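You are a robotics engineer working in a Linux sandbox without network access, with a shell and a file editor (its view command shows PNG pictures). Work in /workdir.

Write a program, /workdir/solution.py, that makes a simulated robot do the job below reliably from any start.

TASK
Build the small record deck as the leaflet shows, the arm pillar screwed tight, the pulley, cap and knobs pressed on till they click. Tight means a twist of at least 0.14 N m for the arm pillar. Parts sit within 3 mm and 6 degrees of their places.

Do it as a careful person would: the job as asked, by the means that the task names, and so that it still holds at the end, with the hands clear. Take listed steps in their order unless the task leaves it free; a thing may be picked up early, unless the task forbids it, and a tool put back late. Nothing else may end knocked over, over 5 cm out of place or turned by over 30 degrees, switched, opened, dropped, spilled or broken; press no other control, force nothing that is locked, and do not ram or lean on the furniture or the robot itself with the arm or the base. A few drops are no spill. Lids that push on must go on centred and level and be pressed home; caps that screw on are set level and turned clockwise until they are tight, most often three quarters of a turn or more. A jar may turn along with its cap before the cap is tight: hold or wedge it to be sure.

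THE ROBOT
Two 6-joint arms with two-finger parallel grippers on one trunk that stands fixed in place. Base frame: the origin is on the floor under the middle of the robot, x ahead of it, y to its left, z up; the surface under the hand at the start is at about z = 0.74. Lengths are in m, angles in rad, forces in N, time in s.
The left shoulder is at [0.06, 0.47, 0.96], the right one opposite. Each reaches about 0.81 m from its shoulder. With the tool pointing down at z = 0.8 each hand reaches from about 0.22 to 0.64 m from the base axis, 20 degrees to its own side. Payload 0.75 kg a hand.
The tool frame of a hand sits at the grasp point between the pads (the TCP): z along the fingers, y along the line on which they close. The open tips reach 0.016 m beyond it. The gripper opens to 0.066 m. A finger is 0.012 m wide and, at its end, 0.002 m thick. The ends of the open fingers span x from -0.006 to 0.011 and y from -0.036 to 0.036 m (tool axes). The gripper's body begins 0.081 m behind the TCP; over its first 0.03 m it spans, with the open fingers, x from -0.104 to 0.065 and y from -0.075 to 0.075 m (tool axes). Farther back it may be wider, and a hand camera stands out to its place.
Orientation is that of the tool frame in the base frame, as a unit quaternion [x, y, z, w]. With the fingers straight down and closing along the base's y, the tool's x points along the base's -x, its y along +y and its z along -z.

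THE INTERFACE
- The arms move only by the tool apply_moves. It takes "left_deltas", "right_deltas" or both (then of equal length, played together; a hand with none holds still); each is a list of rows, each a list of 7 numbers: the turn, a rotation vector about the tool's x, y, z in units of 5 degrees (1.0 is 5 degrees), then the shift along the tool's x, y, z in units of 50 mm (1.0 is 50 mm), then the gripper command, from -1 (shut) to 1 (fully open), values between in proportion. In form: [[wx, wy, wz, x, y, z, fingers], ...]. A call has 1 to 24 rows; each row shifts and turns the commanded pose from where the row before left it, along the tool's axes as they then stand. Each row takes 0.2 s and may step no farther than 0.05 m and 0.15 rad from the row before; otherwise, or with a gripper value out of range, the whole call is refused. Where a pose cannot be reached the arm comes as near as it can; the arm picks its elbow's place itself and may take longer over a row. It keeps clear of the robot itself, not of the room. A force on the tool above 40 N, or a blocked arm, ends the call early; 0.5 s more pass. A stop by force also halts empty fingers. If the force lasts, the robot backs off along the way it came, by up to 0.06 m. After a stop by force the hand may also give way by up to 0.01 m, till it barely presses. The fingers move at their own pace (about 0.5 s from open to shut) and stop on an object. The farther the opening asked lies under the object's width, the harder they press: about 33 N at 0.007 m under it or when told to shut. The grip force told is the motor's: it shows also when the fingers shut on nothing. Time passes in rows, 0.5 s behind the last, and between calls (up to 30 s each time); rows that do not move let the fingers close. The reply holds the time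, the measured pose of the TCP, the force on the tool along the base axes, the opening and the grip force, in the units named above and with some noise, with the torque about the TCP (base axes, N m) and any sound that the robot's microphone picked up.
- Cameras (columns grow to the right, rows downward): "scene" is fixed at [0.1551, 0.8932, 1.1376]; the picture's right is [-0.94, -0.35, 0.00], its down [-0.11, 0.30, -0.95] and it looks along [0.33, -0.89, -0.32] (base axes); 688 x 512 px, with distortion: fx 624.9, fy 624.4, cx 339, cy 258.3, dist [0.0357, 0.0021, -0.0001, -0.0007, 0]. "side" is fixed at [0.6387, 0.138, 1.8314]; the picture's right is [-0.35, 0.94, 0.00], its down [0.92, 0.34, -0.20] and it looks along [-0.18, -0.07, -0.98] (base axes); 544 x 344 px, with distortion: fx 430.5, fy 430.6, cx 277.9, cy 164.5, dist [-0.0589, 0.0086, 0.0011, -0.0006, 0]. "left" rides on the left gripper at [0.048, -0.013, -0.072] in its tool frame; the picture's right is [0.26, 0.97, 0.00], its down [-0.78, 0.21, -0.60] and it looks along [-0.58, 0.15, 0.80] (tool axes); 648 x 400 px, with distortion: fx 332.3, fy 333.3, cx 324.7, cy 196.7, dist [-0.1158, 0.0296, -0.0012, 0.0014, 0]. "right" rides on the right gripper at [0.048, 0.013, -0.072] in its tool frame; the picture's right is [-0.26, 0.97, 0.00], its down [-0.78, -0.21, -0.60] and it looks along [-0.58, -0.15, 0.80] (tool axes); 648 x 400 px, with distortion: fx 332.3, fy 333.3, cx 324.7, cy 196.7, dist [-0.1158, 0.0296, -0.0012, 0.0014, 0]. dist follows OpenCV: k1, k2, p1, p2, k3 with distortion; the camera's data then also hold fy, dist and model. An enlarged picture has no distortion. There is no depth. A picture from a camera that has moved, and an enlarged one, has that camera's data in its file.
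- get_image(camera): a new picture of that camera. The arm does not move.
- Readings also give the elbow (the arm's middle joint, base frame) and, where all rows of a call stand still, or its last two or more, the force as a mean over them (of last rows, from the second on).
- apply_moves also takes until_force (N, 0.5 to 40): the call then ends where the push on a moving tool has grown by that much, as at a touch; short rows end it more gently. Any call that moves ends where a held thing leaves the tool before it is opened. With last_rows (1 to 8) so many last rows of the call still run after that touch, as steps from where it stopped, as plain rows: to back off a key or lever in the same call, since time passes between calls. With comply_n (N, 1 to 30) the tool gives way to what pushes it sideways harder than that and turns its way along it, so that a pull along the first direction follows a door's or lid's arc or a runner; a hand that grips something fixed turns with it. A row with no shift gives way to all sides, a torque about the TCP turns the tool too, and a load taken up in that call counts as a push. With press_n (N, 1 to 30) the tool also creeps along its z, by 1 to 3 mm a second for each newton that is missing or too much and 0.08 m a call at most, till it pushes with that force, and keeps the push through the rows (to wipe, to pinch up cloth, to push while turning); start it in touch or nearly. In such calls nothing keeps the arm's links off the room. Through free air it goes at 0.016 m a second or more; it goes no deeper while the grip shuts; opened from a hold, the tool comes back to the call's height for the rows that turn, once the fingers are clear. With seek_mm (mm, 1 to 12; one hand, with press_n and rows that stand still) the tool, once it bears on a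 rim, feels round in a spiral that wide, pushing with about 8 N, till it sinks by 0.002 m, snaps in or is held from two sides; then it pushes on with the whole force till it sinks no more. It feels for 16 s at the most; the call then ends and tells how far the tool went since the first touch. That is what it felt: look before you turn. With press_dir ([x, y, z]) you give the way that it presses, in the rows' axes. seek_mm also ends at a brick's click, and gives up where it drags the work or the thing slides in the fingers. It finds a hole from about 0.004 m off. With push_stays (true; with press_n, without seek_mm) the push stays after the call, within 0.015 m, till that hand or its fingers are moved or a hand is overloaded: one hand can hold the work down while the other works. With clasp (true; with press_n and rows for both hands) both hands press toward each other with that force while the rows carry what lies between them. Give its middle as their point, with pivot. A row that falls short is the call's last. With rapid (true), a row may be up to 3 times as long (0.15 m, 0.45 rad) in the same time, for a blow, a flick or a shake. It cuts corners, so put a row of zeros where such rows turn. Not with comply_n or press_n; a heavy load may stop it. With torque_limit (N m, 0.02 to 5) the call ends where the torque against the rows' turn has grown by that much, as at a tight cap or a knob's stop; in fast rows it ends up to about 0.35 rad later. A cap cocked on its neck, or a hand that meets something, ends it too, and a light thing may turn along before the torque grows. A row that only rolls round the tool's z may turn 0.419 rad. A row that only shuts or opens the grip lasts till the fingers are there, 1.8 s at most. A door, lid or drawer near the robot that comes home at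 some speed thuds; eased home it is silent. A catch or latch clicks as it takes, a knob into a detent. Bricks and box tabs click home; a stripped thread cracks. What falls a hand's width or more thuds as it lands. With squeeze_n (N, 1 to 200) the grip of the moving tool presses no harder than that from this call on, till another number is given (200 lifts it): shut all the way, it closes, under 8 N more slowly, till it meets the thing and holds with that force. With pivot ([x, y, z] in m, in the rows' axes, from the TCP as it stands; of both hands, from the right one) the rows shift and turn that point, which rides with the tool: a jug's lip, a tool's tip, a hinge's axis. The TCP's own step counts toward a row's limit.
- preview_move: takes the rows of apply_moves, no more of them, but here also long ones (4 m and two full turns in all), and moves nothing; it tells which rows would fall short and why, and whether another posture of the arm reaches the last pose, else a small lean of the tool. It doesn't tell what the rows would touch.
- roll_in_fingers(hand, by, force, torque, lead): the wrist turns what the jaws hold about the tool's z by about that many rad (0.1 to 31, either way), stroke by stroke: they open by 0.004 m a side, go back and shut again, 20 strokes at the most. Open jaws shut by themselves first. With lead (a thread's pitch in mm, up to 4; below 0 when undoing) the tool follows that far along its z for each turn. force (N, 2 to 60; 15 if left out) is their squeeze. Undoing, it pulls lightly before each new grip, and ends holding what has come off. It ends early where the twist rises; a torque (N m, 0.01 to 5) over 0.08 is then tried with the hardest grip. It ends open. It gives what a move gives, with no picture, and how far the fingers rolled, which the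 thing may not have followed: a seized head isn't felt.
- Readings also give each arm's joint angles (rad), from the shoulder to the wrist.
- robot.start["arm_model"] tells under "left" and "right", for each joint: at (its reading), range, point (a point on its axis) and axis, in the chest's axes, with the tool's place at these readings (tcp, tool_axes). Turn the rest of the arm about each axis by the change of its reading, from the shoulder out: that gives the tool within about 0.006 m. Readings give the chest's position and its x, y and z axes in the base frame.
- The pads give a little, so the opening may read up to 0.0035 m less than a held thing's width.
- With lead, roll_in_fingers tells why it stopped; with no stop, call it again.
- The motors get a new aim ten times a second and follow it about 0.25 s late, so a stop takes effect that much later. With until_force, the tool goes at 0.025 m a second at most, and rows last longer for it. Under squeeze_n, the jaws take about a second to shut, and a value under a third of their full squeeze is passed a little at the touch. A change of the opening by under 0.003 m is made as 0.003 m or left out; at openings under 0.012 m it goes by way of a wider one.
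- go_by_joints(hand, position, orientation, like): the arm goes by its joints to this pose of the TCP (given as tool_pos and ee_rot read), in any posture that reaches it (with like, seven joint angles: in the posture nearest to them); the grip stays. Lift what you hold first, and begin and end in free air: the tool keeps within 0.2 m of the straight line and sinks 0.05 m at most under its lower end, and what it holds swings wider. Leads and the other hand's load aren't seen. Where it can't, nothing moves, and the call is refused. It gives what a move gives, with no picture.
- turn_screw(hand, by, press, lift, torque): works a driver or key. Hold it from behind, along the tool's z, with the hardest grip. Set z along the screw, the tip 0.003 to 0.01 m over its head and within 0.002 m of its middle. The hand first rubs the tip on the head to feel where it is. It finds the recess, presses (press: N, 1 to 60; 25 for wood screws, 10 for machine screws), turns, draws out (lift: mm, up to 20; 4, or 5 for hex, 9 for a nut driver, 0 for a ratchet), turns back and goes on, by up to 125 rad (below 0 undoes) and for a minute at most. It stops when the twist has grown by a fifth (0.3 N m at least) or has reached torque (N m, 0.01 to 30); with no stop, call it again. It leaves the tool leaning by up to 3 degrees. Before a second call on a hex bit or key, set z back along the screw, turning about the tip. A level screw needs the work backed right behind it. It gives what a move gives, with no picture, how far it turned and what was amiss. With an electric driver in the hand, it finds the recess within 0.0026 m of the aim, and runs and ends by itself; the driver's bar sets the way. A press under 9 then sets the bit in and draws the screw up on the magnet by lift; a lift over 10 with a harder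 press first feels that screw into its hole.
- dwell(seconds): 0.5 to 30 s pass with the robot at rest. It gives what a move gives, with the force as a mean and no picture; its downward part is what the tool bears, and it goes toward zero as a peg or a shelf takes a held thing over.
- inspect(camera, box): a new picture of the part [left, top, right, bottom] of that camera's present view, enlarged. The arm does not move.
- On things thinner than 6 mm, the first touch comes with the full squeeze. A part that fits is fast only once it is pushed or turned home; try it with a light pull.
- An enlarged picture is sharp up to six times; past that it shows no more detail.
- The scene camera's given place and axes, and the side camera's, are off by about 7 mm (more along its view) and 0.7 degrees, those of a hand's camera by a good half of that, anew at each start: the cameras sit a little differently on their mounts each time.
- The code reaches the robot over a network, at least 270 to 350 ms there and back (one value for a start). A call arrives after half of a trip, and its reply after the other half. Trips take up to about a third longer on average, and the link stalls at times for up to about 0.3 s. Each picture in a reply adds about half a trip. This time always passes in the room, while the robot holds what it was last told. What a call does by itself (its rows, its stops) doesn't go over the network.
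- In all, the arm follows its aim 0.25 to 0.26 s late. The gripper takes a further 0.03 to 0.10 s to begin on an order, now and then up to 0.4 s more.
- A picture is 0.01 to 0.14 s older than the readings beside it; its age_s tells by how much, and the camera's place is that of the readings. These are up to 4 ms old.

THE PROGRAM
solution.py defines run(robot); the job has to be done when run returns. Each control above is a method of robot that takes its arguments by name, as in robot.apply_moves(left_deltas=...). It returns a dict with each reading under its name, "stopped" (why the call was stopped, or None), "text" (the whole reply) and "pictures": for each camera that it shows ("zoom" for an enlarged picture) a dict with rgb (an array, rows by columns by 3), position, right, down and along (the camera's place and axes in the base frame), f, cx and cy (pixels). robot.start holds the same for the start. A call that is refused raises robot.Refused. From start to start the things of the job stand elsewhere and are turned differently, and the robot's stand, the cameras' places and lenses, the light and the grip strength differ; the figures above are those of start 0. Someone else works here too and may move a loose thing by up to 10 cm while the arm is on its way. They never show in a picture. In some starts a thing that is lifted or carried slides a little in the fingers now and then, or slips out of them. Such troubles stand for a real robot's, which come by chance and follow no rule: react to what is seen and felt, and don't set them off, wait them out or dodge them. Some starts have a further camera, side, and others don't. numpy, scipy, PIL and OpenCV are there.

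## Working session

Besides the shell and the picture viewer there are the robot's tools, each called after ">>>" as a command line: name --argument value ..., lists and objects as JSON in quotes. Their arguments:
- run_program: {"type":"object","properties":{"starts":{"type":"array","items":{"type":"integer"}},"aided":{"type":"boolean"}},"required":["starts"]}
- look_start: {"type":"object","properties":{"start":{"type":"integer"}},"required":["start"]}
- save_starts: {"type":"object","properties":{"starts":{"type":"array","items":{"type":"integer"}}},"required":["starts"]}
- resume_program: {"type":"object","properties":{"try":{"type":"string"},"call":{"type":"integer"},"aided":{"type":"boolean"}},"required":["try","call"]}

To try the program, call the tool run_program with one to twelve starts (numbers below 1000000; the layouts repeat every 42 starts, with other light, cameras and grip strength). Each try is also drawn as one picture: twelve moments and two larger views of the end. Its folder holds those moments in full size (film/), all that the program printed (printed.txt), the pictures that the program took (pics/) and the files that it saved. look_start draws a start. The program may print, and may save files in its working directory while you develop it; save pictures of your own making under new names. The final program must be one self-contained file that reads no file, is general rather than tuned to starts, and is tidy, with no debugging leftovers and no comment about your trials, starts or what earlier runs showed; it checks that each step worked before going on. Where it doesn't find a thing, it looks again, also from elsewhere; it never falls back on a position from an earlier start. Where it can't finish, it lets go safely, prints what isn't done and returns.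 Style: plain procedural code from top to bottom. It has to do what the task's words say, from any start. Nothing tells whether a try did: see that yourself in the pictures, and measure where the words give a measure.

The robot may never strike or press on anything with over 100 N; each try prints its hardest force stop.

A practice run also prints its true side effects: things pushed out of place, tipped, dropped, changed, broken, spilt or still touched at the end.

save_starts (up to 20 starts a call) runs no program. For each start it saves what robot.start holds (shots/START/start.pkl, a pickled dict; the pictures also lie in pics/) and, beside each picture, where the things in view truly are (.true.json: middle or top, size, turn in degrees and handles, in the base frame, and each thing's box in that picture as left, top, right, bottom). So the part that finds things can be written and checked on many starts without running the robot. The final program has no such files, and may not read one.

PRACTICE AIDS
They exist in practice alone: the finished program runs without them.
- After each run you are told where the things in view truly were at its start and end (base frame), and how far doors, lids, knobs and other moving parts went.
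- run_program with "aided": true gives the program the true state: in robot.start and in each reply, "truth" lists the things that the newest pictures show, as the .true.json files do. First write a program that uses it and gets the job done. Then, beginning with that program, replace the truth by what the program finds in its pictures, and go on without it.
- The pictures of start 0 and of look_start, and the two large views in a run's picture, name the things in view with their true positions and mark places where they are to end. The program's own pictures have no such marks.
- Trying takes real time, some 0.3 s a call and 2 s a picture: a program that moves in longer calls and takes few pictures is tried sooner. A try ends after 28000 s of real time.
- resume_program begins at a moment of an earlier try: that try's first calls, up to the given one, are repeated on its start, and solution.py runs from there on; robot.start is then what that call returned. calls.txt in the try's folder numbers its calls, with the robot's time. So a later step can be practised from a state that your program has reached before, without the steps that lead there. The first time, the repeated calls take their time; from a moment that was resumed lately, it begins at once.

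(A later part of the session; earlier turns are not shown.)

```bash
cd /workdir && du -sh runs/* shots pics tmp start0 | sort -h | tail -20; cat src/k_handling.py
```

```text
16M	runs/016_start2
16M	runs/019_start8
16M	runs/022_start8
17M	runs/019_start2
17M	runs/022_start0
17M	runs/022_start4
17M	tmp
19M	runs/022_start17
19M	runs/022_start2
33M	runs/005_start5
33M	runs/005_start9
68M	runs/036_start51
73M	runs/035_start55
73M	runs/036_start47
73M	runs/036_start55
74M	runs/035_start47
74M	runs/036_start48
75M	runs/035_start48
91M	runs/035_start42
91M	shots


# ---------------------------------------------------------------- measuring a part from near

def box_round(part, pose, margin):
    return (carry(pose, part.shape.corners)[:, None] + margin * np.r_[np.eye(3), -np.eye(3)]).reshape(-1, 3)


def spread_of(part, pose, shift, turn):
    """The covariance of a twist of the part's pose, from the spreads of its core along and about the axes."""
    return np.linalg.inv(about(pose, part.core.centre, stiffness(shift, turn)))


def nearest_free_arm(place):
    return min(S.arms, key=lambda arm: norm(place - arm.shoulder) + (arm.held is not None))


def cartridge_evidence(part, pose, view):
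    """Red (above 0) or no red where only this way round of the headshell would show its cartridge, in square mm."""
    cartridge, eye = part.shape.solids[1:], carry(inv(pose), view.pose[:3, 3])
    points = skin(SimpleNamespace(solids=cartridge), 0.5 * MM)
    points = points[~hidden(part.shape.solids, points, eye) & shown(view, carry(pose, points)) & ~hidden(
        cartridge, carry(END_FOR_END, 1.5 * points - 0.5 * eye), carry(END_FOR_END, eye), -0.4 * MM)]
    if not len(points):
        return 0.0
    pixels, depth = project(view, carry(pose, points))
    cell = 0.7 * MM * view.f / depth.mean()
    tints = np.log((sample(view.levels[0], np.unique(np.round(pixels / cell), axis=0) * cell) + 6) / (view.arm.green + 6))
    return 0.5 * np.clip((tints[:, 0] - tints[:, 1] - 0.33) / 0.2, -1, 1).sum()


def settle_direction(part, arm, views):
    """The headshell's ends look alike but for the cartridge under one of them, so it is also seen from low down."""
    place, ground = carry(part.pose, part.middle), ground_map(bodies())
    side_on = wrap(2 * (heading(part.pose[:3, 0]) - heading(place - arm.shoulder))) / 2
    evidence = 0.0
    for turn in (side_on, side_on - 0.7 * np.sign(side_on), -side_on):
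        T = viewpoint(arm, ground, place, 0.15, turn, 0.95)
        views += [] if T is None else [look_from(arm, T, box_round(part, part.pose, 0.008))]
        while views:
            view = facing(views.pop(), bodies([part])[2:])
            pose = fit_near(part.shape, part.pose, view, spread_of(part, part.pose, 1.5 * MM, 0.02)).pose
            evidence += cartridge_evidence(part, pose, view) - cartridge_evidence(part, pose @ END_FOR_END, view)
            note('direction', part, None, [view], evidence)
        if abs(evidence) > 12:
            break
    part.pose = part.pose @ END_FOR_END if evidence < 0 else part.pose


def examine(part):
    """Looks at a loose part from near and from two sides and fits it afresh; returns the merit of that fit."""
    place, ground, views = carry(part.pose, part.middle), ground_map(bodies()), []
    arm = nearest_free_arm(place)
    for turn in (-0.7, 0.7):
        T = viewpoint(arm, ground, place, 0.14 + part.radius, turn + S.random.uniform(-0.25, 0.25), 0.55)
        views += [] if T is None else [look_from(arm, T, box_round(part, part.pose, 0.015))]
    fits = []
    for reach, lift in np.array([(10, 0), (14, 2.5), (14, -2.5), (24, 1)]) * MM:
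        if not any(fit.merit > CLEAR_MERIT for fit in fits):
            fits += filter(None, [search_part(part, views, [carry(part.pose, part.core.centre) - EZ * 0.012], reach, lift)])
    fit = max(fits, key=lambda fit: fit.merit, default=None)
    note('examine', part, fit, views)
    if fit is None or fit.merit < FAIR_MERIT:
        return 0.0
    part.pose = fit.pose
    if part.name == "headshell":
        settle_direction(part, arm, views)
    return fit.merit


def measure(part, expected, view, spread):
    """The part's fit in this view, near the expected pose."""
    fit = fit_near(part.shape, expected, view, spread)
    fit.merit = max(judge(part, fit.pose, [view]), 0.55 * fit.score)  # In the hand's shadow its colour can't be trusted.
    note('measure', part, fit, [view], expected)
    return fit


def measure_grasp(arm, view, known, span):
    """Fits the held part between the fingers, which keep it centred and square but let it slide and turn.
    One view tells little of depth and tilt, so the known grasp is given up only for a clearly better fit."""
    part, expected, turned = arm.held, view.tool @ known, np.kron(np.eye(2), view.tool[:3, :3])
    bare, fits = SimpleNamespace(**{**vars(view), "blockers": view.blockers[:1]}), []
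    for shift, turn in span * np.array([((1.2, 0.35, 2), (0.9, 1.8, 0.9)), ((5, 1, 6), (3.5, 14, 3.5))]):
        spread = turned @ np.diag(np.r_[shift * MM, turn * DEG] ** 2) @ turned.T
        if part.name == "arm":
            spread[3:, 3:] += np.outer(expected[:3, 2], expected[:3, 2]) * (shift[2] * 3.5 * DEG) ** 2
        spread = np.linalg.inv(about(expected, carry(inv(known), PAD_POINTS[1]), np.linalg.inv(spread)))
        fits.append(measure(part, expected, bare, spread))
    slipped = int(fits[1].score > fits[0].score + 0.1)
    if fits[slipped].merit < FAIR_MERIT:
        return False
    arm.grasp = inv(view.tool) @ fits[slipped].pose
    arm.sure_grasp = arm.grasp if slipped else arm.sure_grasp
    return True


def holding(arm):
    return abs(arm.gap + 1.5 * MM - arm.width) < 5 * MM


def check_grasp(arm):
    """Makes sure that the part is still in the hand, and finds how it sits there."""
    if not holding(arm):
        raise Setback("it is not between the fingers")
    if not measure_grasp(arm, shot(arm, box_round(arm.held, true_tool(arm) @ arm.grasp, 6 * MM)), arm.sure_grasp, 1):
        raise Setback("it is not seen between the fingers")


# ---------------------------------------------------------------- picking up and putting down

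def backed(T, distance):
    return shifted(T, -distance * T[:3, 2])


def reach_for(arm, tool, room):
    """Slides the open fingers round what lies at this pose, with this much room between them to spare."""
    must(glide(arm, backed(tool, 0.017)))
    close_in(arm, tool, PAD_POINTS[1], tool[:3, 2], 0.013, 0.2 * room)
    must(glide(arm, backed(tool, 0.002), stride=0.008))
    close_in(arm, tool, PAD_POINTS[1], tool[:3, 2], -0.3 * MM, 1.2 * MM, 2 * MM)


def grip(part, move):
    """Takes hold of the part as planned, after a last look from just before it."""
    arm, planned = move.arm, pose_of(part)
    arm.opening = min(FULL_GAP, move.width + move.room)
    go(arm, backed(move.tool, BACK_OFF))
    view = facing(shot(arm, box_round(part, planned, 8 * MM)), bodies([part])[2:])
    fit = measure(part, planned, view, spread_of(part, planned, np.array([2.5, 2.5, 1.2]) * MM, 0.03))
    if fit.merit < FAIR_MERIT:
        raise Setback("it is no longer where it was")
    reach_for(arm, fit.pose @ inv(planned) @ move.tool, move.room)
    middle = carry(inv(true_tool(arm)) @ fit.pose @ inv(move.part_in_hand), PAD_POINTS[1])
    set_fingers(arm, 0)
    arm.held, arm.width = part, move.width
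    arm.grasp = arm.sure_grasp = shifted(move.part_in_hand, (middle - PAD_POINTS[1]) * (1, 0, 1))
    note('closed', part, None, [], np.r_[arm.gap, middle - PAD_POINTS[1]] * 1000)
    if not holding(arm):
        raise Setback("the fingers have missed it")


def pick_up(part, move):
    """Lifts a loose part, or draws a mounted one off its seat."""
    arm, way_out = move.arm, -run_in(part) if part.mounted else EZ * 0.025
    grip(part, move)
    goal = shifted(true_tool(arm), way_out)
    for share in (0.6, 0):
        must(glide(arm, shifted(goal, -share * way_out), stride=0.006, free=False))
        if miss_of(arm, goal, np.zeros(3), unit(way_out))[1] > share * norm(way_out) + 7 * MM and force_on(arm) @ unit(way_out) < -14:
            let_go(arm)
            raise Setback("it does not come away")
    part.pose, part.mounted, part.fastened = None, False, False
    check_grasp(arm)


def let_go(arm):
    """Eases off, opens the fingers and draws them back."""
    lean(arm, np.zeros(3), np.zeros(3))
    set_fingers(arm, arm.width + FINGER_ROOM)
    arm.held = None
    withdraw(arm, backed(true_tool(arm), BACK_OFF))


def put_down(arm, tool):
    part, pose = arm.held, tool @ arm.grasp
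    go(arm, shifted(tool, EZ * 0.025))
    check_grasp(arm)
    tool = pose @ inv(arm.grasp)
    must(glide(arm, shifted(tool, EZ * 0.003), stride=0.008))
    for _ in range(3):
        short = miss_of(arm, tool, np.zeros(3), -EZ)[1]
        if short < -1.5 * MM or force_on(arm)[2] > 5.5:
            break
        must(nudge(arm, np.zeros(3), -EZ * (short + 2 * MM), -EZ, free=False))
    part.pose = shifted(true_tool(arm) @ arm.grasp, -EZ * miss_of(arm, tool, np.zeros(3), -EZ)[1])
    note('down', part, None, [], np.r_[(true_tool(arm)[:3, 3] - tool[:3, 3]) * 1000, force_on(arm)])
    let_go(arm)


def put_aside(arm):
    """Lowers the held part onto a free spot by feel, however it sits in the fingers."""
    part, ground, now = arm.held, ground_map(bodies()), true_tool(arm)
    points = np.r_[carry(arm.grasp, part.skin), hand_points(arm.gap)[0]]
    options = []
    for spot in free_spots(part, ground):
        turns = [(0, rot(EZ * turn) @ now[:3, :3]) for turn in np.arange(0, 2 * np.pi, 15 * DEG)]
        turns += [(1.5, tool_turned(heading(spot - arm.shoulder), tilt)) for tilt in GRASP_TILTS[:9]]
        tools = np.array([frame(spot + EZ * (0.012 - (points @ R[2]).min()), R) for _, R in turns])
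        costs = tool_costs(arm, tools, arm.gap + FINGER_ROOM, ground, -EZ * 0.01) + [cost for cost, _ in turns]
        options.append((costs.min(), tools[costs.argmin()], spot))
    _, tool, spot = min(options, key=lambda option: option[0])
    go(arm, tool)
    for _ in range(12):
        if force_on(arm)[2] > 6 or carry(true_tool(arm), FINGER_SKIN)[:, 2].min() < spot[2] + 2 * MM:
            break
        must(nudge(arm, np.zeros(3), -EZ * 3.5 * MM, -EZ, free=False))
    part.last_seen = spot
    let_go(arm)


# ---------------------------------------------------------------- mounting

def mounted_things():
    return [(part.shape, pose_of(part)) for part in S.parts if part.mounted]


def find_plinth():
    """Sights the plinth from several sides: where it was, else wherever a hand's camera or the scene camera shows it."""
    before, arm = (S.calibration.copy(), S.doubt.copy()), nearest_free_arm(plinth_pose()[:3, 3])
    for camera, shift, turn in ((None, 0.002, 0.01), (arm.name, 0.005, 0.02), ("scene", 0.015, 0.04)):
        S.calibration, S.doubt = before[0].copy(), before[1].copy()
        if camera:
            coarse, old = plinth_seen_by(camera), S.calibration[PLINTH_STATE]
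            S.calibration[PLINTH_STATE] = *coarse[:2, 3], old[2], old[3] + wrap(heading(coarse[:3, 0]) - old[3])
        loosen_plinth(shift, turn)
        poses = [viewpoint(arm, ground_map(bodies()), plinth_pose()[:3, 3], 0.27, side, 0.5)
                 for side in np.array([-0.7, 0, 0.7]) + S.random.uniform(-0.25, 0.25)]
        if sum(sight_plinth(look_from(arm, T), mounted_things(), 0.5) for T in poses if T is not None) > 1:
            S.plinth_sure = True
            return
    S.calibration, S.doubt = before
    loosen_plinth(0, 0)
    raise Setback("the plinth cannot be found")


def find_board():
    """Fits the board afresh; if it has been shoved, what lies loose on it has gone along."""
    before = S.board
    fit_board(survey(carry(before, BOARD.corners[1::2])), before)
    note('board', None, None, [], twist_between(before, S.board) * U6)
    for part in S.parts:
        if part.pose is not None and not part.mounted:
            part.pose = S.board @ inv(before) @ part.pose


def measure_base(part, view):
    """Where the part's base stands as seen from the hand, in the frame in which the hand's pose is reckoned."""
    if len(visible_edges(SHAPES["plinth"], plinth_pose(), facing(view, mounted_things()), 4)[0]) > 70:
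        if not sight_plinth(view, mounted_things()) and not S.plinth_sure:
            raise Setback("the plinth is not where it was")
    pose = base_pose(part)
    if part.base:
        base = part_named(part.base)
        fit = measure(base, pose, facing(view, bodies([base])[2:]),
                      spread_of(base, pose, np.array([0.6, 0.6, 0.4]) * MM, np.array([0.4, 0.4, 1.8]) * DEG))
        if fit.merit < FAIR_MERIT and part.level:
            raise Setback("the %s is not where it was" % base.label)
        pose = fit.pose if fit.merit > FAIR_MERIT else pose
    return true_tool(view.arm, view.q) @ inv(view.tool) @ pose


def nearest_seat(part, base, pose):
    """Among the poses that count as seated on this base, the one turned most like the given pose."""
    seats = base @ part.seat @ part.symmetries
    seat = seats[(seats[:, :3, :3] * pose[:3, :3]).sum((1, 2)).argmax()]
    return seat @ frame(R=rot(EZ * rotvec(seat[:3, :3].T @ pose[:3, :3]) * part.round))


def line_up(arm, tool):
    """Brings the held part to just before its seat; returns the tool's pose at the seat, the way in and the point
    of the part that goes first, in the tool's frame."""
    part = arm.held
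    go(arm, shifted(tool, EZ * 0.01 - run_in(part)))
    check_grasp(arm)
    for last in (False, True):
        view = shot(arm)
        base = measure_base(part, view)
        if last and not measure_grasp(arm, view, arm.grasp, 0.6):
            check_grasp(arm)
        tool, way = nearest_seat(part, base, true_tool(arm) @ arm.grasp) @ inv(arm.grasp), base[:3, :3] @ part.way
        if not last or norm(twist_between(true_tool(arm), tool)[3:]) > 2 * DEG:
            must(glide(arm, shifted(tool, EZ * 0.002 * part.level - run_in(part)), stride=0.006))
    mouths = np.array([part.mouth, 2 * part.middle - part.mouth][:1 + part.two_faced])
    return tool, way, carry(arm.grasp, mouths[(carry(tool @ arm.grasp, mouths) @ way).argmax()])


def slide_in(arm, tool, way, mouth):
    """Slides the part toward its seat in short steps; returns how far short of it it has come to rest."""
    part, pull = arm.held, side_pull(arm, mouth, way)
    across, short = miss_of(arm, tool, mouth, way)
    for step in range(24):
        if step == 0 or (step < 8 and short > part.depth - 0.5 * MM and norm(across) > 1 * MM):
            close_in(arm, tool, mouth, way, part.depth + 1 * MM, 0.6 * MM, 2 * MM)
            across, short = miss_of(arm, tool, mouth, way)
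            aim = short
        before, entering, held_back = short, short > part.depth - 4 * MM, (short - aim - 0.5 * MM) * (short < part.depth + 0.5 * MM)
        aim = max(min(aim, short) - (2 if entering else 6) * MM, min(short, 0) - 3 * MM)
        share = 0.8 if short > part.depth - 1.5 * MM else 0.4
        must(nudge(arm, mouth, across * share + way * (short - aim) + pull * max(held_back, min(short, 0) - aim, 0), way,
                   free=aim > part.depth))
        across, short = miss_of(arm, tool, mouth, way)
        note('slide', arm.held, None, [], np.r_[np.r_[aim, short, across] * 1000, force_on(arm)])
        base_has_moved = part.level and -8 * MM < short < min(-1.5 * MM, before - 0.7 * MM)
        if short - aim > (3.5 if part.level and entering else 5) * MM or (aim < -2.9 * MM and not base_has_moved):
            break
    return short


def push_in(arm, tool, way, mouth):
    """Leans on a part that has entered for as long as it gives, and harder where it doesn't.
    A part that goes on level is kept at its height: lifting the tone arm by it would prise the cap off."""
    part, (first, short), down = arm.held, miss_of(arm, tool, mouth, way), 0
    forces = {"headshell": [7], "counterweight": [7, 10, 12]}.get(part.name, [7, 11, 12])
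    while forces and short > (2.5 if part.fastening else 1.2) * MM:
        must(lean(arm, way * forces[0] - EZ * down, mouth))
        before, (across, short) = short, miss_of(arm, tool, mouth, way)
        forces = forces[1:] if before - short < 0.8 * MM else forces
        down = np.clip(down + 1500 * (first - across)[2], -6, 8)
        note('lean', part, None, [], np.r_[short * 1000, force_on(arm), down])


def is_on(arm, tool, way, mouth):
    """Whether the held part has gone on far enough to be let go."""
    part = arm.held
    enough = {"click": 4, "screw": 5.3, None: 9 if part.level else 14}[part.fastening] * MM
    return miss_of(arm, tool, mouth, way)[1] < max(4.5 * MM, part.depth - enough) or part.fastened


def back_out(arm, tool, way, mouth):
    """Draws the held part back from its seat and sets it straight again; false if it has not come clear."""
    lean(arm, np.zeros(3), mouth)
    across, short = miss_of(arm, tool, mouth, way)
    withdraw(arm, shifted(tool, -across - way * max(short, norm(run_in(arm.held)))))
    return miss_of(arm, tool, mouth, way)[1] > arm.held.depth


def feel_in(arm, tool, way, mouth):
    """Tries the reckoned place and then those round it till the part goes on. It comes from the side toward which
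    a touch makes it swerve least, and each time from above, so that the joints' play is taken up alike."""
    part, pull = arm.held, side_pull(arm, mouth, way)
    first = (EZ if part.level else unit(pull)) * (1.4 + 0.7 * arm.mishaps) * MM
    offsets = [0.4 * MM * pull / max(norm(pull), 0.6)] + [rot(way * angle * DEG) @ first for angle in (0, 180, 60, 240, 120, 300)]
    for n, offset in enumerate(offsets):
        for height in (0.008, 0.002 * part.level) if n else ():
            must(glide(arm, shifted(tool, offset + EZ * height - run_in(part)), stride=0.006))
        short = slide_in(arm, shifted(tool, offset), way, mouth)
        if short < part.depth - 4 * MM and part.fastening != "screw":
            push_in(arm, tool, way, mouth)
        note('tried', arm.held, None, [], np.r_[offset * 1000, short * 1000, twist_between(true_tool(arm), tool)[3:] / DEG])
        if is_on(arm, tool, way, mouth) or not back_out(arm, tool, way, mouth):
            return


def install(arm, tool):
    """Puts the held part on its seat. Once it has entered, it is let go there rather than torn away."""
    part = arm.held
    tool, way, mouth = line_up(arm, tool)
    S.plinth_sure = False
    attempt(part.label, feel_in, arm, tool, way, mouth)
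    loosen_plinth(*((1.5 * MM, 0.6 * DEG) if part.level else (0.5 * MM, 0.15 * DEG)))
    if not is_on(arm, tool, way, mouth):
        attempt(part.label, back_out, arm, tool, way, mouth)
        if miss_of(arm, tool, mouth, way)[1] > part.depth - 3 * MM:
            raise Setback("it did not go on")
    part.pose = inv(plinth_pose()) @ nearest_seat(part, base_pose(part), true_tool(arm) @ arm.grasp)
    part.mounted = True
    let_go(arm)


def push_on(part, short):
    """Takes hold of a part that has stuck this far short of its seat and pushes it farther."""
    move, way = plan_pick(part, to_seat=False), unit(run_in(part))
    if move is None:
        raise Setback("it cannot be reached")
    grip(part, move)
    S.plinth_sure = False
    loosen_plinth(2 * MM, 0.8 * DEG)
    push_in(move.arm, shifted(true_tool(move.arm), way * (short + 1 * MM)), way, carry(move.arm.grasp, part.middle))
    part.pose = inv(plinth_pose()) @ nearest_seat(part, base_pose(part), pose_of(part))
    let_go(move.arm)


def seat_error(part):
    """Looks at a mounted part: how far it is short of its seat, how far to the side of it, and how much turned."""
    arm, fits = nearest_free_arm(pose_of(part)[:3, 3]), []
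    for span, side, slope in ((1, 0, 0.9), (3, 0.9, 0.75), (3, -0.9, 0.75)):
        T = viewpoint(arm, ground_map(bodies()), carry(pose_of(part), part.middle), 0.13 + part.radius,
                      side + S.random.uniform(-0.5, 0.5), slope)
        if T is None or (fits and fits[-1].merit > GOOD_MERIT):
            continue
        base = measure_base(part, look_from(arm, T))
        seat, way = nearest_seat(part, base, pose_of(part)), base[:3, :3] @ part.way
        view = facing(shot(arm, box_round(part, seat, 8 * MM)), bodies([part])[2:])
        spread = spread_of(part, seat, 0.6 * MM * span, np.array([1.5, 1.5, 3]) * DEG * span)
        spread[:3, :3] += np.outer(way, way) * (4 * MM) ** 2
        fits.append(measure(part, seat, view, spread))
        fits[-1].on_base = inv(base) @ fits[-1].pose
    fit = max(fits, key=lambda fit: fit.merit, default=None)
    if fit is None or fit.merit < FAIR_MERIT:
        part.last_seen, part.pose, part.mounted = pose_of(part)[:3, 3], None, False
        raise Setback("it is not on its seat")
    part.pose = inv(plinth_pose()) @ base_pose(part) @ fit.on_base
    seat = nearest_seat(part, np.eye(4), fit.on_base)
    miss = carry(seat, part.core.centre) - carry(fit.on_base, part.core.centre)
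    note('seated', part, None, [], fit.on_base[:3, 3] * 1000)
    return miss @ part.way, norm(np.cross(miss, part.way)), norm(twist_between(fit.on_base, seat)[3:])
```

```bash
cd /workdir && cat src/f_motion.py src/n_job.py
```

```text
# ---------------------------------------------------------------- moving
# Friction keeps each joint anywhere in a band round its command. An arm's `lag` is how far each joint reads
# above its command while it turns upward; turning downward it reads a band's width higher.

FRICTION_BAND = np.array([6, 44, 14, 4, 7, 6]) * 0.001
USUAL_LAG = np.array([-2.5, 8, -3, -2, -3, -2.5]) * 0.001
LAG_RANGE = np.array([5, 18, 10, 8, 8, 6]) * 0.001
JOINT_STIFFNESS = np.array([140, 265, 227, 75, 140, 25])  # N m for each radian that a joint is held off its command.
FULL_GAP = 0.066
PARKED = np.array([0, -0.45, 1.75, 0, 1.5, 0])


def distance_to_hands(part):
    """How far the nearest hand is from a mounted or held part, or from the part that it sits on."""
    if not part.mounted:
        return 0.0 if any(arm.held is part for arm in S.arms) else np.inf
    carrier = part_named(part.base) if part.base else part
    return min(np.linalg.norm(carry(pose_of(carrier), carrier.skin) - true_tool(arm)[:3, 3], axis=1).min() for arm in S.arms)


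def listen(reply):
    """Notes when a part is heard to click home or to pop off again; it is the one that a hand is nearest to."""
    sounds = " ".join(line for line in reply.get("text", "").splitlines() if "heard" in line)
    for sound in re.findall("snap|click|pop", sounds):
        parts = [part for part in S.parts if part.fastening == "click" and part.fastened == (sound == "pop")]
        part = min(parts, key=distance_to_hands, default=None)
        if part and np.isfinite(distance_to_hands(part)):
            part.fastened, part.done, part.efforts = sound != "pop", False, 0
            note('heard', part, None, [], sound)
    return reply


def take_reading(reading):
    S.reading = listen(reading)
    for arm in S.arms:
        arm.q = joints_at(arm, read_tool(arm), np.delete(reading[arm.name + "_joint angles"], 2) * JOINT_SIGNS[arm.name])
        arm.gap = reading[arm.name + "_finger_gap"]


def read_tool(arm):
    return frame(S.reading[arm.name + "_tool_pos"], Rotation.from_quat(S.reading[arm.name + "_ee_rot"]).as_matrix())


def force_on(arm):
    return np.array(S.reading[arm.name + "_ft_force"])


def strain_for(arm, force, point):
    """How far the command must lie beyond the joints for this point of the tool to press with this force."""
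    tool, axes, points = chain(arm, arm.q)
    return np.cross(axes, carry(tool, point) - points) @ force / JOINT_STIFFNESS


def side_pull(arm, point, way):
    """A blocked point that is commanded along `way` swerves, since the joints give unevenly. This sideways shift of
    the command, for each length by which the point is held back, keeps it pressing straight."""
    tool, axes, points = chain(arm, arm.q)
    shift = strain_for(arm, way, point) @ np.cross(axes, carry(tool, point) - points)
    return shift / (shift @ way) - way


def guess_command(arm):
    """Infers the command from the readings, after a call that has set it to the measured pose."""
    bearing = strain_for(arm, -EZ * np.clip(force_on(arm)[2] - 3, 0, 8), np.zeros(3))
    arm.aim = arm.q + bearing - arm.lag - FRICTION_BAND * (0.5, 0, 0.5, 0.5, 0.5, 0.5)


def send_rows(arm, rows, **options):
    """Plays these rows; false if the call was cut short."""
    rows = [[float(value) for value in row] + [float(np.clip(2 * arm.opening / FULL_GAP - 1, -1, 1))] for row in rows]
    take_reading(S.robot.apply_moves(**{arm.name + "_deltas": rows}, **options))
    if S.reading["stopped"] or "out of reach" in S.reading["text"]:
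        guess_command(arm)
        return False
    return True


def command(arm, aims):
    """Commands these joint angles, a row each; false if the call was cut short."""
    rows = []
    for aim in aims:
        step = inv(chain(arm, arm.aim)[0]) @ chain(arm, aim)[0]
        parts = int(max(norm(step[:3, 3]) / 0.045, norm(rotvec(step[:3, :3])) / 0.14)) + 1
        poses = [chain(arm, q)[0] for q in np.linspace(arm.aim, aim, parts + 1)]
        steps = [inv(a) @ b for a, b in zip(poses, poses[1:])]
        rows += [np.r_[rotvec(s[:3, :3]) / (5 * DEG), s[:3, 3] / 0.05] for s in steps]
        arm.aim = aim
    return all(send_rows(arm, rows[first:first + 24]) for first in range(0, len(rows), 24))


def learn_lag(arm, way, gain):
    """Updates the lag of the joints that have just turned this way (1, -1 or 0 for each)."""
    strain = arm.q - arm.aim
    edge = strain - FRICTION_BAND * (way < 0)
    lag = np.clip(arm.lag + gain * (way != 0) * (edge - arm.lag), strain - FRICTION_BAND, strain)
    arm.lag = np.clip(lag, USUAL_LAG - LAG_RANGE, USUAL_LAG + LAG_RANGE)
    arm.aim = arm.aim + lag - arm.lag  # Any more than that means that the command is not where it was thought to be.


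def follow(arm, path, free=True):
    """Leads the joints through these readings, taking up the friction band wherever one turns back."""
    start = arm.q
    lag, aims, last = np.clip(start - arm.aim, arm.lag, arm.lag + FRICTION_BAND), [], start
    way = np.zeros(6)
    for q in path:
        moving = np.abs(q - last) > 0.0004
        way, last = np.where(moving, np.sign(q - last), way), np.where(moving, q, last)
        aims.append(q - np.where(way > 0, arm.lag, np.where(way < 0, arm.lag + FRICTION_BAND, lag)))
    if not command(arm, aims):
        return False
    if free:
        learn_lag(arm, way * (np.abs(path - start).max(0) > 0.002), 0.85)
    return True


def paced(arm, path, stride):
    """The path cut into rows of about this length, with shorter ones at both ends."""
    poses = [chain(arm, q)[0] for q in path]
    steps = [twist_between(a, b) for a, b in zip(poses, poses[1:])]
    run = np.r_[0, np.cumsum([max(norm(s[:3]), 0.25 * norm(s[3:])) + 1e-9 for s in steps])]
    count = int(run[-1] / stride) + 1
    strides = np.r_[0.4, np.ones(count), 0.4, 0.12, 0.04] if run[-1] > 2 * MM else np.ones(1)
    marks = np.cumsum(strides) / strides.sum() * run[-1]
    return np.array([np.interp(marks, run, joint) for joint in np.transpose(path)]).T


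def straight_path(arm, T):
    here = true_tool(arm)
    step = twist_between(here, T)
    return [arm.q] + [reading_for(arm, nudged(here, step * share)) for share in np.linspace(0, 1, 9)[1:]]


def out_of_range(path, slack):
    """Whether these joint readings jump, or end beyond the joints' usable ranges by more than the slack."""
    return ((path[-1] < JOINT_LOW - slack) | (path[-1] > JOINT_HIGH + slack / 2)).any() or np.abs(np.diff(path, axis=0)).max() > 0.5


def glide(arm, T, stride=0.012, free=True):
    """Takes the tool to T on a straight line; false if the call was cut short."""
    path = np.array(straight_path(arm, T))
    if out_of_range(path, 0.12):
        note('reach', None, None, [], (arm.name, path[0], path[-1], np.abs(np.diff(path, axis=0)).max(0), [f.name for f in traceback.extract_stack()[-5:]]))
        raise Setback("a pose is out of the arm's reach")
    return follow(arm, paced(arm, path, stride), free)


def withdraw(arm, T):
    """Draws the tool back to T, or as far toward it as the arm can."""
    path = np.array(straight_path(arm, T))
    while len(path) > 1 and out_of_range(path, 0.1):
        path = path[:-1]
    if len(path) > 1:
        follow(arm, paced(arm, path, 0.007), free=False)


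CUBE = np.stack(np.meshgrid(*[np.linspace(-1, 1, 21)] * 3), -1).reshape(-1, 3)


def nudge(arm, point, shift, way, free=True):
    """Shifts a point that rides with the tool by a few millimetres, most exactly across `way`.

    Small turns are followed unevenly, so the command is only shifted: as far as it takes with the joints' friction."""
    tool, axes, points = chain(arm, arm.q)
    per_shift = np.linalg.inv(np.c_[np.cross(axes, tool[:3, 3] - points), axes].T)[:, :3]
    lever, weights = np.cross(axes, carry(tool, point) - points), np.eye(3) - 0.7 * np.outer(way, way)
    best = shift
    for span in (7 * MM, 0.8 * MM):
        tries = best + span * CUBE
        strain = arm.q - arm.aim - tries @ per_shift.T
        turns = np.clip(strain, arm.lag, arm.lag + FRICTION_BAND) - strain
        pick = ((((turns @ lever - shift) @ weights) ** 2).sum(1) + 0.01 * ((tries - shift) ** 2).sum(1)).argmin()
        best, turn = tries[pick], turns[pick]
    aimed = chain(arm, arm.aim)[0]
    arm.aim = joints_for(arm, shifted(aimed, best))
    if not send_rows(arm, [np.r_[0, 0, 0, best @ aimed[:3, :3] / 0.1]] * 2):
        return False
    if free:
        learn_lag(arm, np.sign(turn) * (np.abs(turn) > 0.0005), 0.5)
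    return True


def must(done):
    if not done:
        raise Setback("the arm was stopped")


def miss_of(arm, T, point, way):
    """How far the point lies from where it would with the tool at T: across `way`, and short along it."""
    miss = carry(T, point) - carry(true_tool(arm), point)
    return miss - way * (miss @ way), float(miss @ way)


def close_in(arm, T, point, way, gap, tolerance, slack=3.5 * MM):
    """Creeps along `way` toward the tool pose T till the point is in line with its place, and short of it by the gap
    or up to `slack` more."""
    for _ in range(8):
        across, short = miss_of(arm, T, point, way)
        spare = short - gap
        note('close', None, None, [], np.r_[across, spare] * 1000)
        if norm(across) < tolerance and -1 * MM < spare < slack:
            return
        if force_on(arm) @ way < -17 and spare > 3 * MM:
            raise Setback("something is in the way")
        step = spare - 0.3 * slack
        must(nudge(arm, point, 0.85 * across + way * np.minimum(step, max(2 * MM, step - 2 * MM)), way))


def lean(arm, force, point):
    """Makes a point of the tool press on what it touches with this force; false if the call was cut short."""
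    strain = strain_for(arm, force, point)
    edge = np.clip(strain / 0.01, -1, 1) * (0.5, 1, 1, 0, 0, 0)
    return command(arm, np.linspace(arm.aim, arm.q + strain - arm.lag - FRICTION_BAND * (1 - edge) / 2, 4)[1:])


def set_fingers(arm, opening):
    arm.opening = float(np.clip(opening, 0, FULL_GAP))
    send_rows(arm, np.zeros((2, 6)))


def way_up(arm, q, ground, points):
    """Joint readings that lead straight up from q till these points on the tool are well clear of everything."""
    path, T = [q], true_tool(arm, q)
    while len(path) < 10 and clearance(ground, T, points, ROOMY) < 0.012 and within_reach(arm, shifted(T, EZ * 0.008), -0.05):
        T = shifted(T, EZ * 0.008)
        path.append(reading_for(arm, T))


def travel(arm, goal):
    """Swings the joints to these readings, in an arch high enough to clear everything."""
    gaps = np.linspace(arm.gap, arm.opening, 1 if arm.held else int(abs(arm.opening - arm.gap) / (8 * MM)) + 2)
    points = np.unique(np.vstack([hand_points(gap)[0] for gap in gaps]), axis=0)
    if arm.held:
        points = np.r_[points, carry(arm.grasp, arm.held.skin)]
    ground = ground_map(bodies())
    up, down = way_up(arm, arm.q, ground, points), way_up(arm, goal, ground, points)[::-1]
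    if norm(true_tool(arm, goal)[:2, 3] - true_tool(arm)[:2, 3]) < 0.004 and np.abs(goal - arm.q).max() < 0.15:
        up, down = up[:1], down[-1:]
    share = np.linspace(0, 1, 61)[:, None]
    arch = np.minimum(1, 7 * np.minimum(share, 1 - share)) * np.array([0, -1, 0, 0, 0, 0])
    across = np.clip(1.2 * share - 0.1, 0, 1)
    best = None
    for height in np.arange(0, 0.65, 0.05):
        path = up[-1] + (across if height else share) * (down[0] - up[-1]) + height * arch
        tools = np.array([true_tool(arm, q) for q in path])
        free = clearance(ground, tools, points, ROOMY)
        ends = [free[end] - 0.004 + 0.5 * np.linalg.norm(tools[:, :3, 3] - tools[end, :3, 3], axis=1) for end in (0, -1)]
        lack = (np.minimum(0.012, np.minimum(*ends)) - free).max()
        if best is None or lack < best[0]:
            best = (lack, path)
        if lack <= 0:
            break
    rise, rest = paced(arm, up, 0.012)[:-2], paced(arm, np.r_[best[1], down], 0.022 if arm.held else 0.032)
    if len(rise) and len(gaps) > 2:  # The fingers stay as they are till they are clear.
        opening, arm.opening = arm.opening, arm.gap
        risen, arm.opening, rise = follow(arm, rise, free=False), opening, rise[:0]
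        must(risen)
    must(follow(arm, np.r_[rise, rest]))


def park(arm):
    if np.abs(arm.q - PARKED).max() > 0.1:
        travel(arm, PARKED)


def go(arm, T):
    """Takes the tool to T through free space, with the other arm out of the way."""
    for other in S.arms:
        if other is not arm:
            park(other)
    travel(arm, reading_for(arm, T))


# ---------------------------------------------------------------- the job

TRIES = 10


def locate(part):
    """Makes sure where a loose part lies; if it has gone, looks round its last place and then everywhere."""
    doubtful, searches = [], ((0, 0), (0.13, 0.06), (0.25, 0.06), (np.inf, 0.08), (np.inf, 0.2))
    for radius, margin in searches if part.vain_searches < 3 else searches[:1]:
        if radius == np.inf:
            for other in S.parts:
                other.pose = other.pose if other.mounted else None
        if radius == np.inf or (radius and part.last_seen is not None):
            points = table_points(margin)
            if radius < np.inf:
                points = points[np.linalg.norm((points - part.last_seen)[:, :2], axis=1) < radius]
            find_parts(survey(points))
        if part.pose is not None:
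            place = carry(part.pose, part.core.centre)
            part.last_seen = place if part.last_seen is None or not radius else part.last_seen
            merit = examine(part)
            if merit > GOOD_MERIT:
                part.last_seen, part.not_at = place, []
                return
            doubtful += [(merit, part.pose)] if merit else []
            part.pose, part.not_at = None, part.not_at + [place] * (radius > 0)
    part.not_at, part.vain_searches = [], part.vain_searches + 1
    if not doubtful:
        raise Setback("it cannot be found")
    part.pose = max(doubtful, key=lambda pair: pair[0])[1]


def fetch(part):
    stranded = stranded_knob(part)
    move = None if stranded else plan_pick(part)
    if move is None:
        return make_room(stranded or part)
    note('plan', part, None, [], (move.arm.name, round(angle_between(move.tool[:3, 2], -EZ) / DEG), round(move.own_cost, 2), round(move.cost, 2)))
    part.places, part.move = move.places, move
    pick_up(part, move)


def finish(part):
    """Looks how a mounted part sits, and fastens it, pushes it farther, takes it off again or counts it as done."""
    short, aside, turned = seat_error(part)
    note('error', part, None, [], np.array([short * 1000, aside * 1000, turned / DEG]))
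    entered = aside < 2.5 * MM and turned < 9 * DEG and short < part.depth - 3 * MM
    if entered and part.fastening and not part.fastened and part.efforts < 5:
        part.efforts += 1
        if part.fastening == "click":
            press_home(part)
        else:
            screw_tight(part, short)
    elif -2.8 * MM < short < {"click": 2.8, "screw": 1.4, None: 1.8}[part.fastening] * MM and aside < 2.5 * MM and turned < 5 * DEG:
        part.pose, part.done = inv(plinth_pose()) @ nearest_seat(part, base_pose(part), pose_of(part)), True
    elif part.doubts < 1 or part.fastened:
        part.doubts += 1
        part.fastened &= part.fastening == "click"
    elif entered and not part.fastening and short > 1.8 * MM and part.efforts < 2:
        part.efforts += 1
        push_on(part, short)
    else:
        part.doubts = 0
        fetch(part)
        raise Setback("it did not sit right")


def advance(part):
    """Takes the next step toward having the part in its place."""
    holder = next((arm for arm in S.arms if arm.held is part), None)
    if holder:
        goal = plan_place(holder, part.places) if holder.mishaps < (1 if part.level else 3) else None
        if goal is None:
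            put_aside(holder)
        else:
            (install if goal[1] else put_down)(holder, goal[0])
        holder.mishaps = 0
    elif part.mounted:
        finish(part)
    else:
        locate(part)
        fetch(part)


def recover(part):
    """After a setback: lets go of what isn't carried, and makes sure where the plinth and the board stand."""
    if part.move:
        part.mishaps[S.arms.index(part.move.arm), part.move.grasp] += 0.1
    for arm in S.arms:
        if arm.held and (arm.held.pose is not None or not holding(arm)):
            part.last_seen = true_tool(arm)[:3, 3]
            let_go(arm)
            seat = base_pose(part) @ part.seat
            if part.pose is None and norm(part.last_seen - seat[:3, 3]) < 0.1:
                part.pose, part.mounted = inv(plinth_pose()) @ seat, True  # It may have stayed on its seat.
        arm.mishaps = arm.mishaps + 1 if arm.held else 0
    find_plinth()
    find_board()


def attempt(label, step, *arguments):
    """Takes a step; if it goes wrong in any way, says so and returns false."""
    try:
        step(*arguments)
    except Exception as reason:
        print("%s: %s" % (label, reason))
        note('SETBACK', None, None, [], '%s: %s' % (label, reason if isinstance(reason, Setback) else traceback.format_exc()))
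        return False
    return True


def mount(part):
    """Works on the part till it is done; false if too much has gone wrong before that."""
    setbacks, upset = 0, False
    for _ in range(6 * TRIES):
        upset = not attempt(part.label, recover if upset else advance, part)
        setbacks += upset
        if part.done or setbacks > TRIES:
            break
    return part.done


def on_the_brink(part):
    """Whether the part lies on its round side at the board's very edge, from where a jolt would send it rolling off."""
    x, y, _ = np.abs(carry(inv(S.board) @ part.pose, part.core.centre))
    return part.round and abs(part.pose[2, 2]) < 0.3 and abs(max(x - 0.39, y - 0.16)) < 4 * MM


def lift_away(part):
    locate(part)
    move = plan_pick(part, to_seat=False)
    if move and on_the_brink(part):
        pick_up(part, move)


def get_ready(camera):
    views = look_round(camera)
    learn_green(views)
    S.parts, S.first_plinth = list_parts(), plinth_pose()
    find_parts(views)
    note('found', None, None, views, ['%s %.2f' % (p.name[:4], p.fit.merit) for p in S.parts if p.pose is not None])


def mount_all():
    """Mounts what is not done, always the first such part in the leaflet; false if one cannot be mounted."""
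    for _ in range(2 * len(S.parts)):
        part = next((part for part in S.parts if not part.done), None)
        if part is None:
            return True
        note('checkpoint', part, None, [])
        if not mount(part):
            break
    return False


def build():
    """Mounts the parts, then looks again at those that only rest on their seats."""
    for part in S.parts:
        if part.pose is not None and on_the_brink(part):
            attempt(part.label, lift_away, part)
            clear_hands()
            attempt(part.label, locate, part)
    if mount_all():
        part_named("headshell").done = part_named("counterweight").done = False
        mount_all()


def clear_hand(arm):
    if arm.held and arm.held.pose is not None:
        let_go(arm)
    elif arm.held:
        put_aside(arm)
    park(arm)


def clear_hands():
    for arm in sorted(S.arms, key=lambda arm: arm.held is None):
        for _ in range(3):
            if attempt(arm.name + " hand", clear_hand, arm):
                break


def run(robot):
    start_up(robot)
    if any(attempt("looking round", get_ready, camera) for camera in ("scene", "right", "left")):
        build()
    clear_hands()
    faults = [part.label + (" is not in its place" if not part.done else " is not known to be fast")
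              for part in S.parts or list_parts() if not part.done or (part.fastening and not part.fastened)]
    print("Not done: " + "; ".join(faults) if faults else "The record deck is built.")
```

```bash
cd /workdir && rm -rf runs/035_*/n runs/036_*/n runs/035_*/pics runs/036_*/pics runs/03[56]_*/ck_*.pkl runs/005_* ; find runs -name '*.png' -path '*film*' -delete; du -sh /workdir; cat mk exp/run_a.py src/y_dev.py; ./mk exp/run_a.py && python3 -c "import ast;ast.parse(open('solution.py').read())" && wc -l solution.py
```

```text
583M	/workdir
#!/bin/bash
# mk [extra.py]: builds solution.py from the sources; with an argument adds the dev hooks and that file
cd /workdir
if [ -n "$1" ]; then cat src/[a-w]_*.py src/y_dev.py "$@" > solution.py; else cat src/[a-w]_*.py > solution.py; fi
python3 -m pyflakes solution.py 2>/dev/null | head; python3 -c "import ast;ast.parse(open('solution.py').read())"; wc -l solution.py
whole_job=run
def run(robot): dev_run(robot,whole_job)


# ================================================================ development hooks
import pickle, time, traceback, os
np.set_printoptions(precision=2,suppress=True,linewidth=220)
U6=np.r_[[1000]*3,[57.3]*3]
DEV=SimpleNamespace(views=[],calls=[],n=0,k=0,last_truth=None,log=None,t0=time.time())
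class Spy:
    def __init__(s,r): s.r=r; s.start=r.start; s.Refused=r.Refused
    def __getattr__(s,name):
        def call(**k):
            DEV.n+=1; r=getattr(s.r,name)(**k)
            DEV.calls.append((name,k,{a:b for a,b in r.items() if a!='pictures'}))
            if r.get('truth'): DEV.last_truth=r['truth']
            extra=[l for l in r.get('text','').split('\n') if l and not l.startswith(('left','right','t:','chest'))]
            if name not in('get_image','inspect') and (r.get('stopped') or any(w in r['text'] for w in('heard','reach'))): log('  !',name,r.get('stopped'),' | '.join(extra)[:300])
            return r
        return call
def log(*a):
    if DEV.log is None: DEV.log=open('log.txt','w')
    print('%4d %4.0f'%(DEV.n,time.time()-DEV.t0),*a,file=DEV.log,flush=True)
def dev_draw(view,items,scale=1):
    img=np.ascontiguousarray(view.rgb[:,:,::-1])
    for k,(shape,T) in enumerate(items):
        e,px,n,d=visible_edges(shape,T,view,7)
        for p in px: cv2.circle(img,(int(p[0]*16),int(p[1]*16)),14,[(0,255,0),(255,0,255),(0,255,255),(255,255,0)][k%4],-1,cv2.LINE_AA,4)
    return img
def dev_pack(v):
    d={k:x for k,x in vars(v).items() if k not in('levels','cache','arm','blockers','carried','rgb')}
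    d['png']=cv2.imencode('.jpg',v.rgb,[cv2.IMWRITE_JPEG_QUALITY,95,cv2.IMWRITE_JPEG_SAMPLING_FACTOR,cv2.IMWRITE_JPEG_SAMPLING_FACTOR_444])[1]; d['arm']=v.arm.name; d['gap']=v.arm.gap
    return d
def note(what,part,fit,views,more=None):
    if what=='checkpoint':
        if os.path.exists('ck_%d%s.pkl'%([p is part for p in S.parts].index(True),part.name)): return log('AGAIN',part.name)
        take_reading(S.robot.dwell(seconds=0.5)); return checkpoint('%d%s'%([p is part for p in S.parts].index(True),part.name))
    if what=='found': DEV.views=views; dev_dump(board=S.board); DEV.views=views=[]
    DEV.k+=1; s=''
    if fit is not None:
        s='merit %.2f edge %.2f n %d'%(getattr(fit,'merit',0),fit.score,fit.count)
        if what=='measure' or what=='plinth': s+=' moved %s'%(twist_between(more,fit.pose)*U6); more=None
        else: s+=' at %s axis %s'%(carry(fit.pose,part.middle)*1000,fit.pose[:3,2])
    name=part.name if part else 'plinth'
    for i,v in enumerate(views):
        os.makedirs('n',exist_ok=True)
        cv2.imwrite('n/%03d_%s_%s%d.jpg'%(DEV.k,what,name,i),dev_draw(v,[(SHAPES[name],fit.pose)] if fit else []))
    if views: pickle.dump(dict(views=[dict(dev_pack(v),blockers=v.blockers) for v in views],pose=fit and fit.pose,name=name,green=views[0].arm.__dict__.get('green')),open('n/%03d.pkl'%DEV.k,'wb'))
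    log('#%d'%DEV.k,what,name,s,'' if more is None else more)
def dev_dump(**more):
    pickle.dump(dict(views=[dev_pack(v) for v in DEV.views],calls=DEV.calls,n0=DEV.n-len(DEV.calls),cal=S.calibration,doubt=S.doubt,
        mounts={a.name:(a.mount,a.given_mount) for a in S.arms},**more),open('dev.pkl','wb'))
def checkpoint(tag):
    robot=S.robot; S.robot=None; reading=S.reading; S.reading={k:v for k,v in reading.items() if k!='pictures'}
    for seen in S.sightings: seen.rgb=None
    pickle.dump((vars(S),DEV.n),open('ck_%s.pkl'%tag,'wb')); S.robot=robot; log('CHECKPOINT',tag,DEV.n)
def restore(robot,path):
    d,DEV.n=pickle.load(open(path,'rb')); vars(S).update(d); S.robot=robot
    old=S.parts; S.parts=list_parts()
    for a,b in zip(old,S.parts):
        for key in ('pose','mounted','fastened','done','last_seen','clicks'):
            if hasattr(a,key): setattr(b,key,getattr(a,key))
        for arm in S.arms:
            if arm.held is a: arm.held=b
    if 'left_tool_pos' in robot.start: take_reading(robot.start)
def dev_run(robot,job):
    robot=Spy(robot)
    try: job(robot)
    except Exception: log(traceback.format_exc()); print('CRASH')
    pickle.dump((DEV.calls),open('calls.pkl','wb'))
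def true_of(label):
    return [t for t in (DEV.last_truth or []) if label.split()[-1] in t['name']]
2672 solution.py
2672 solution.py
```

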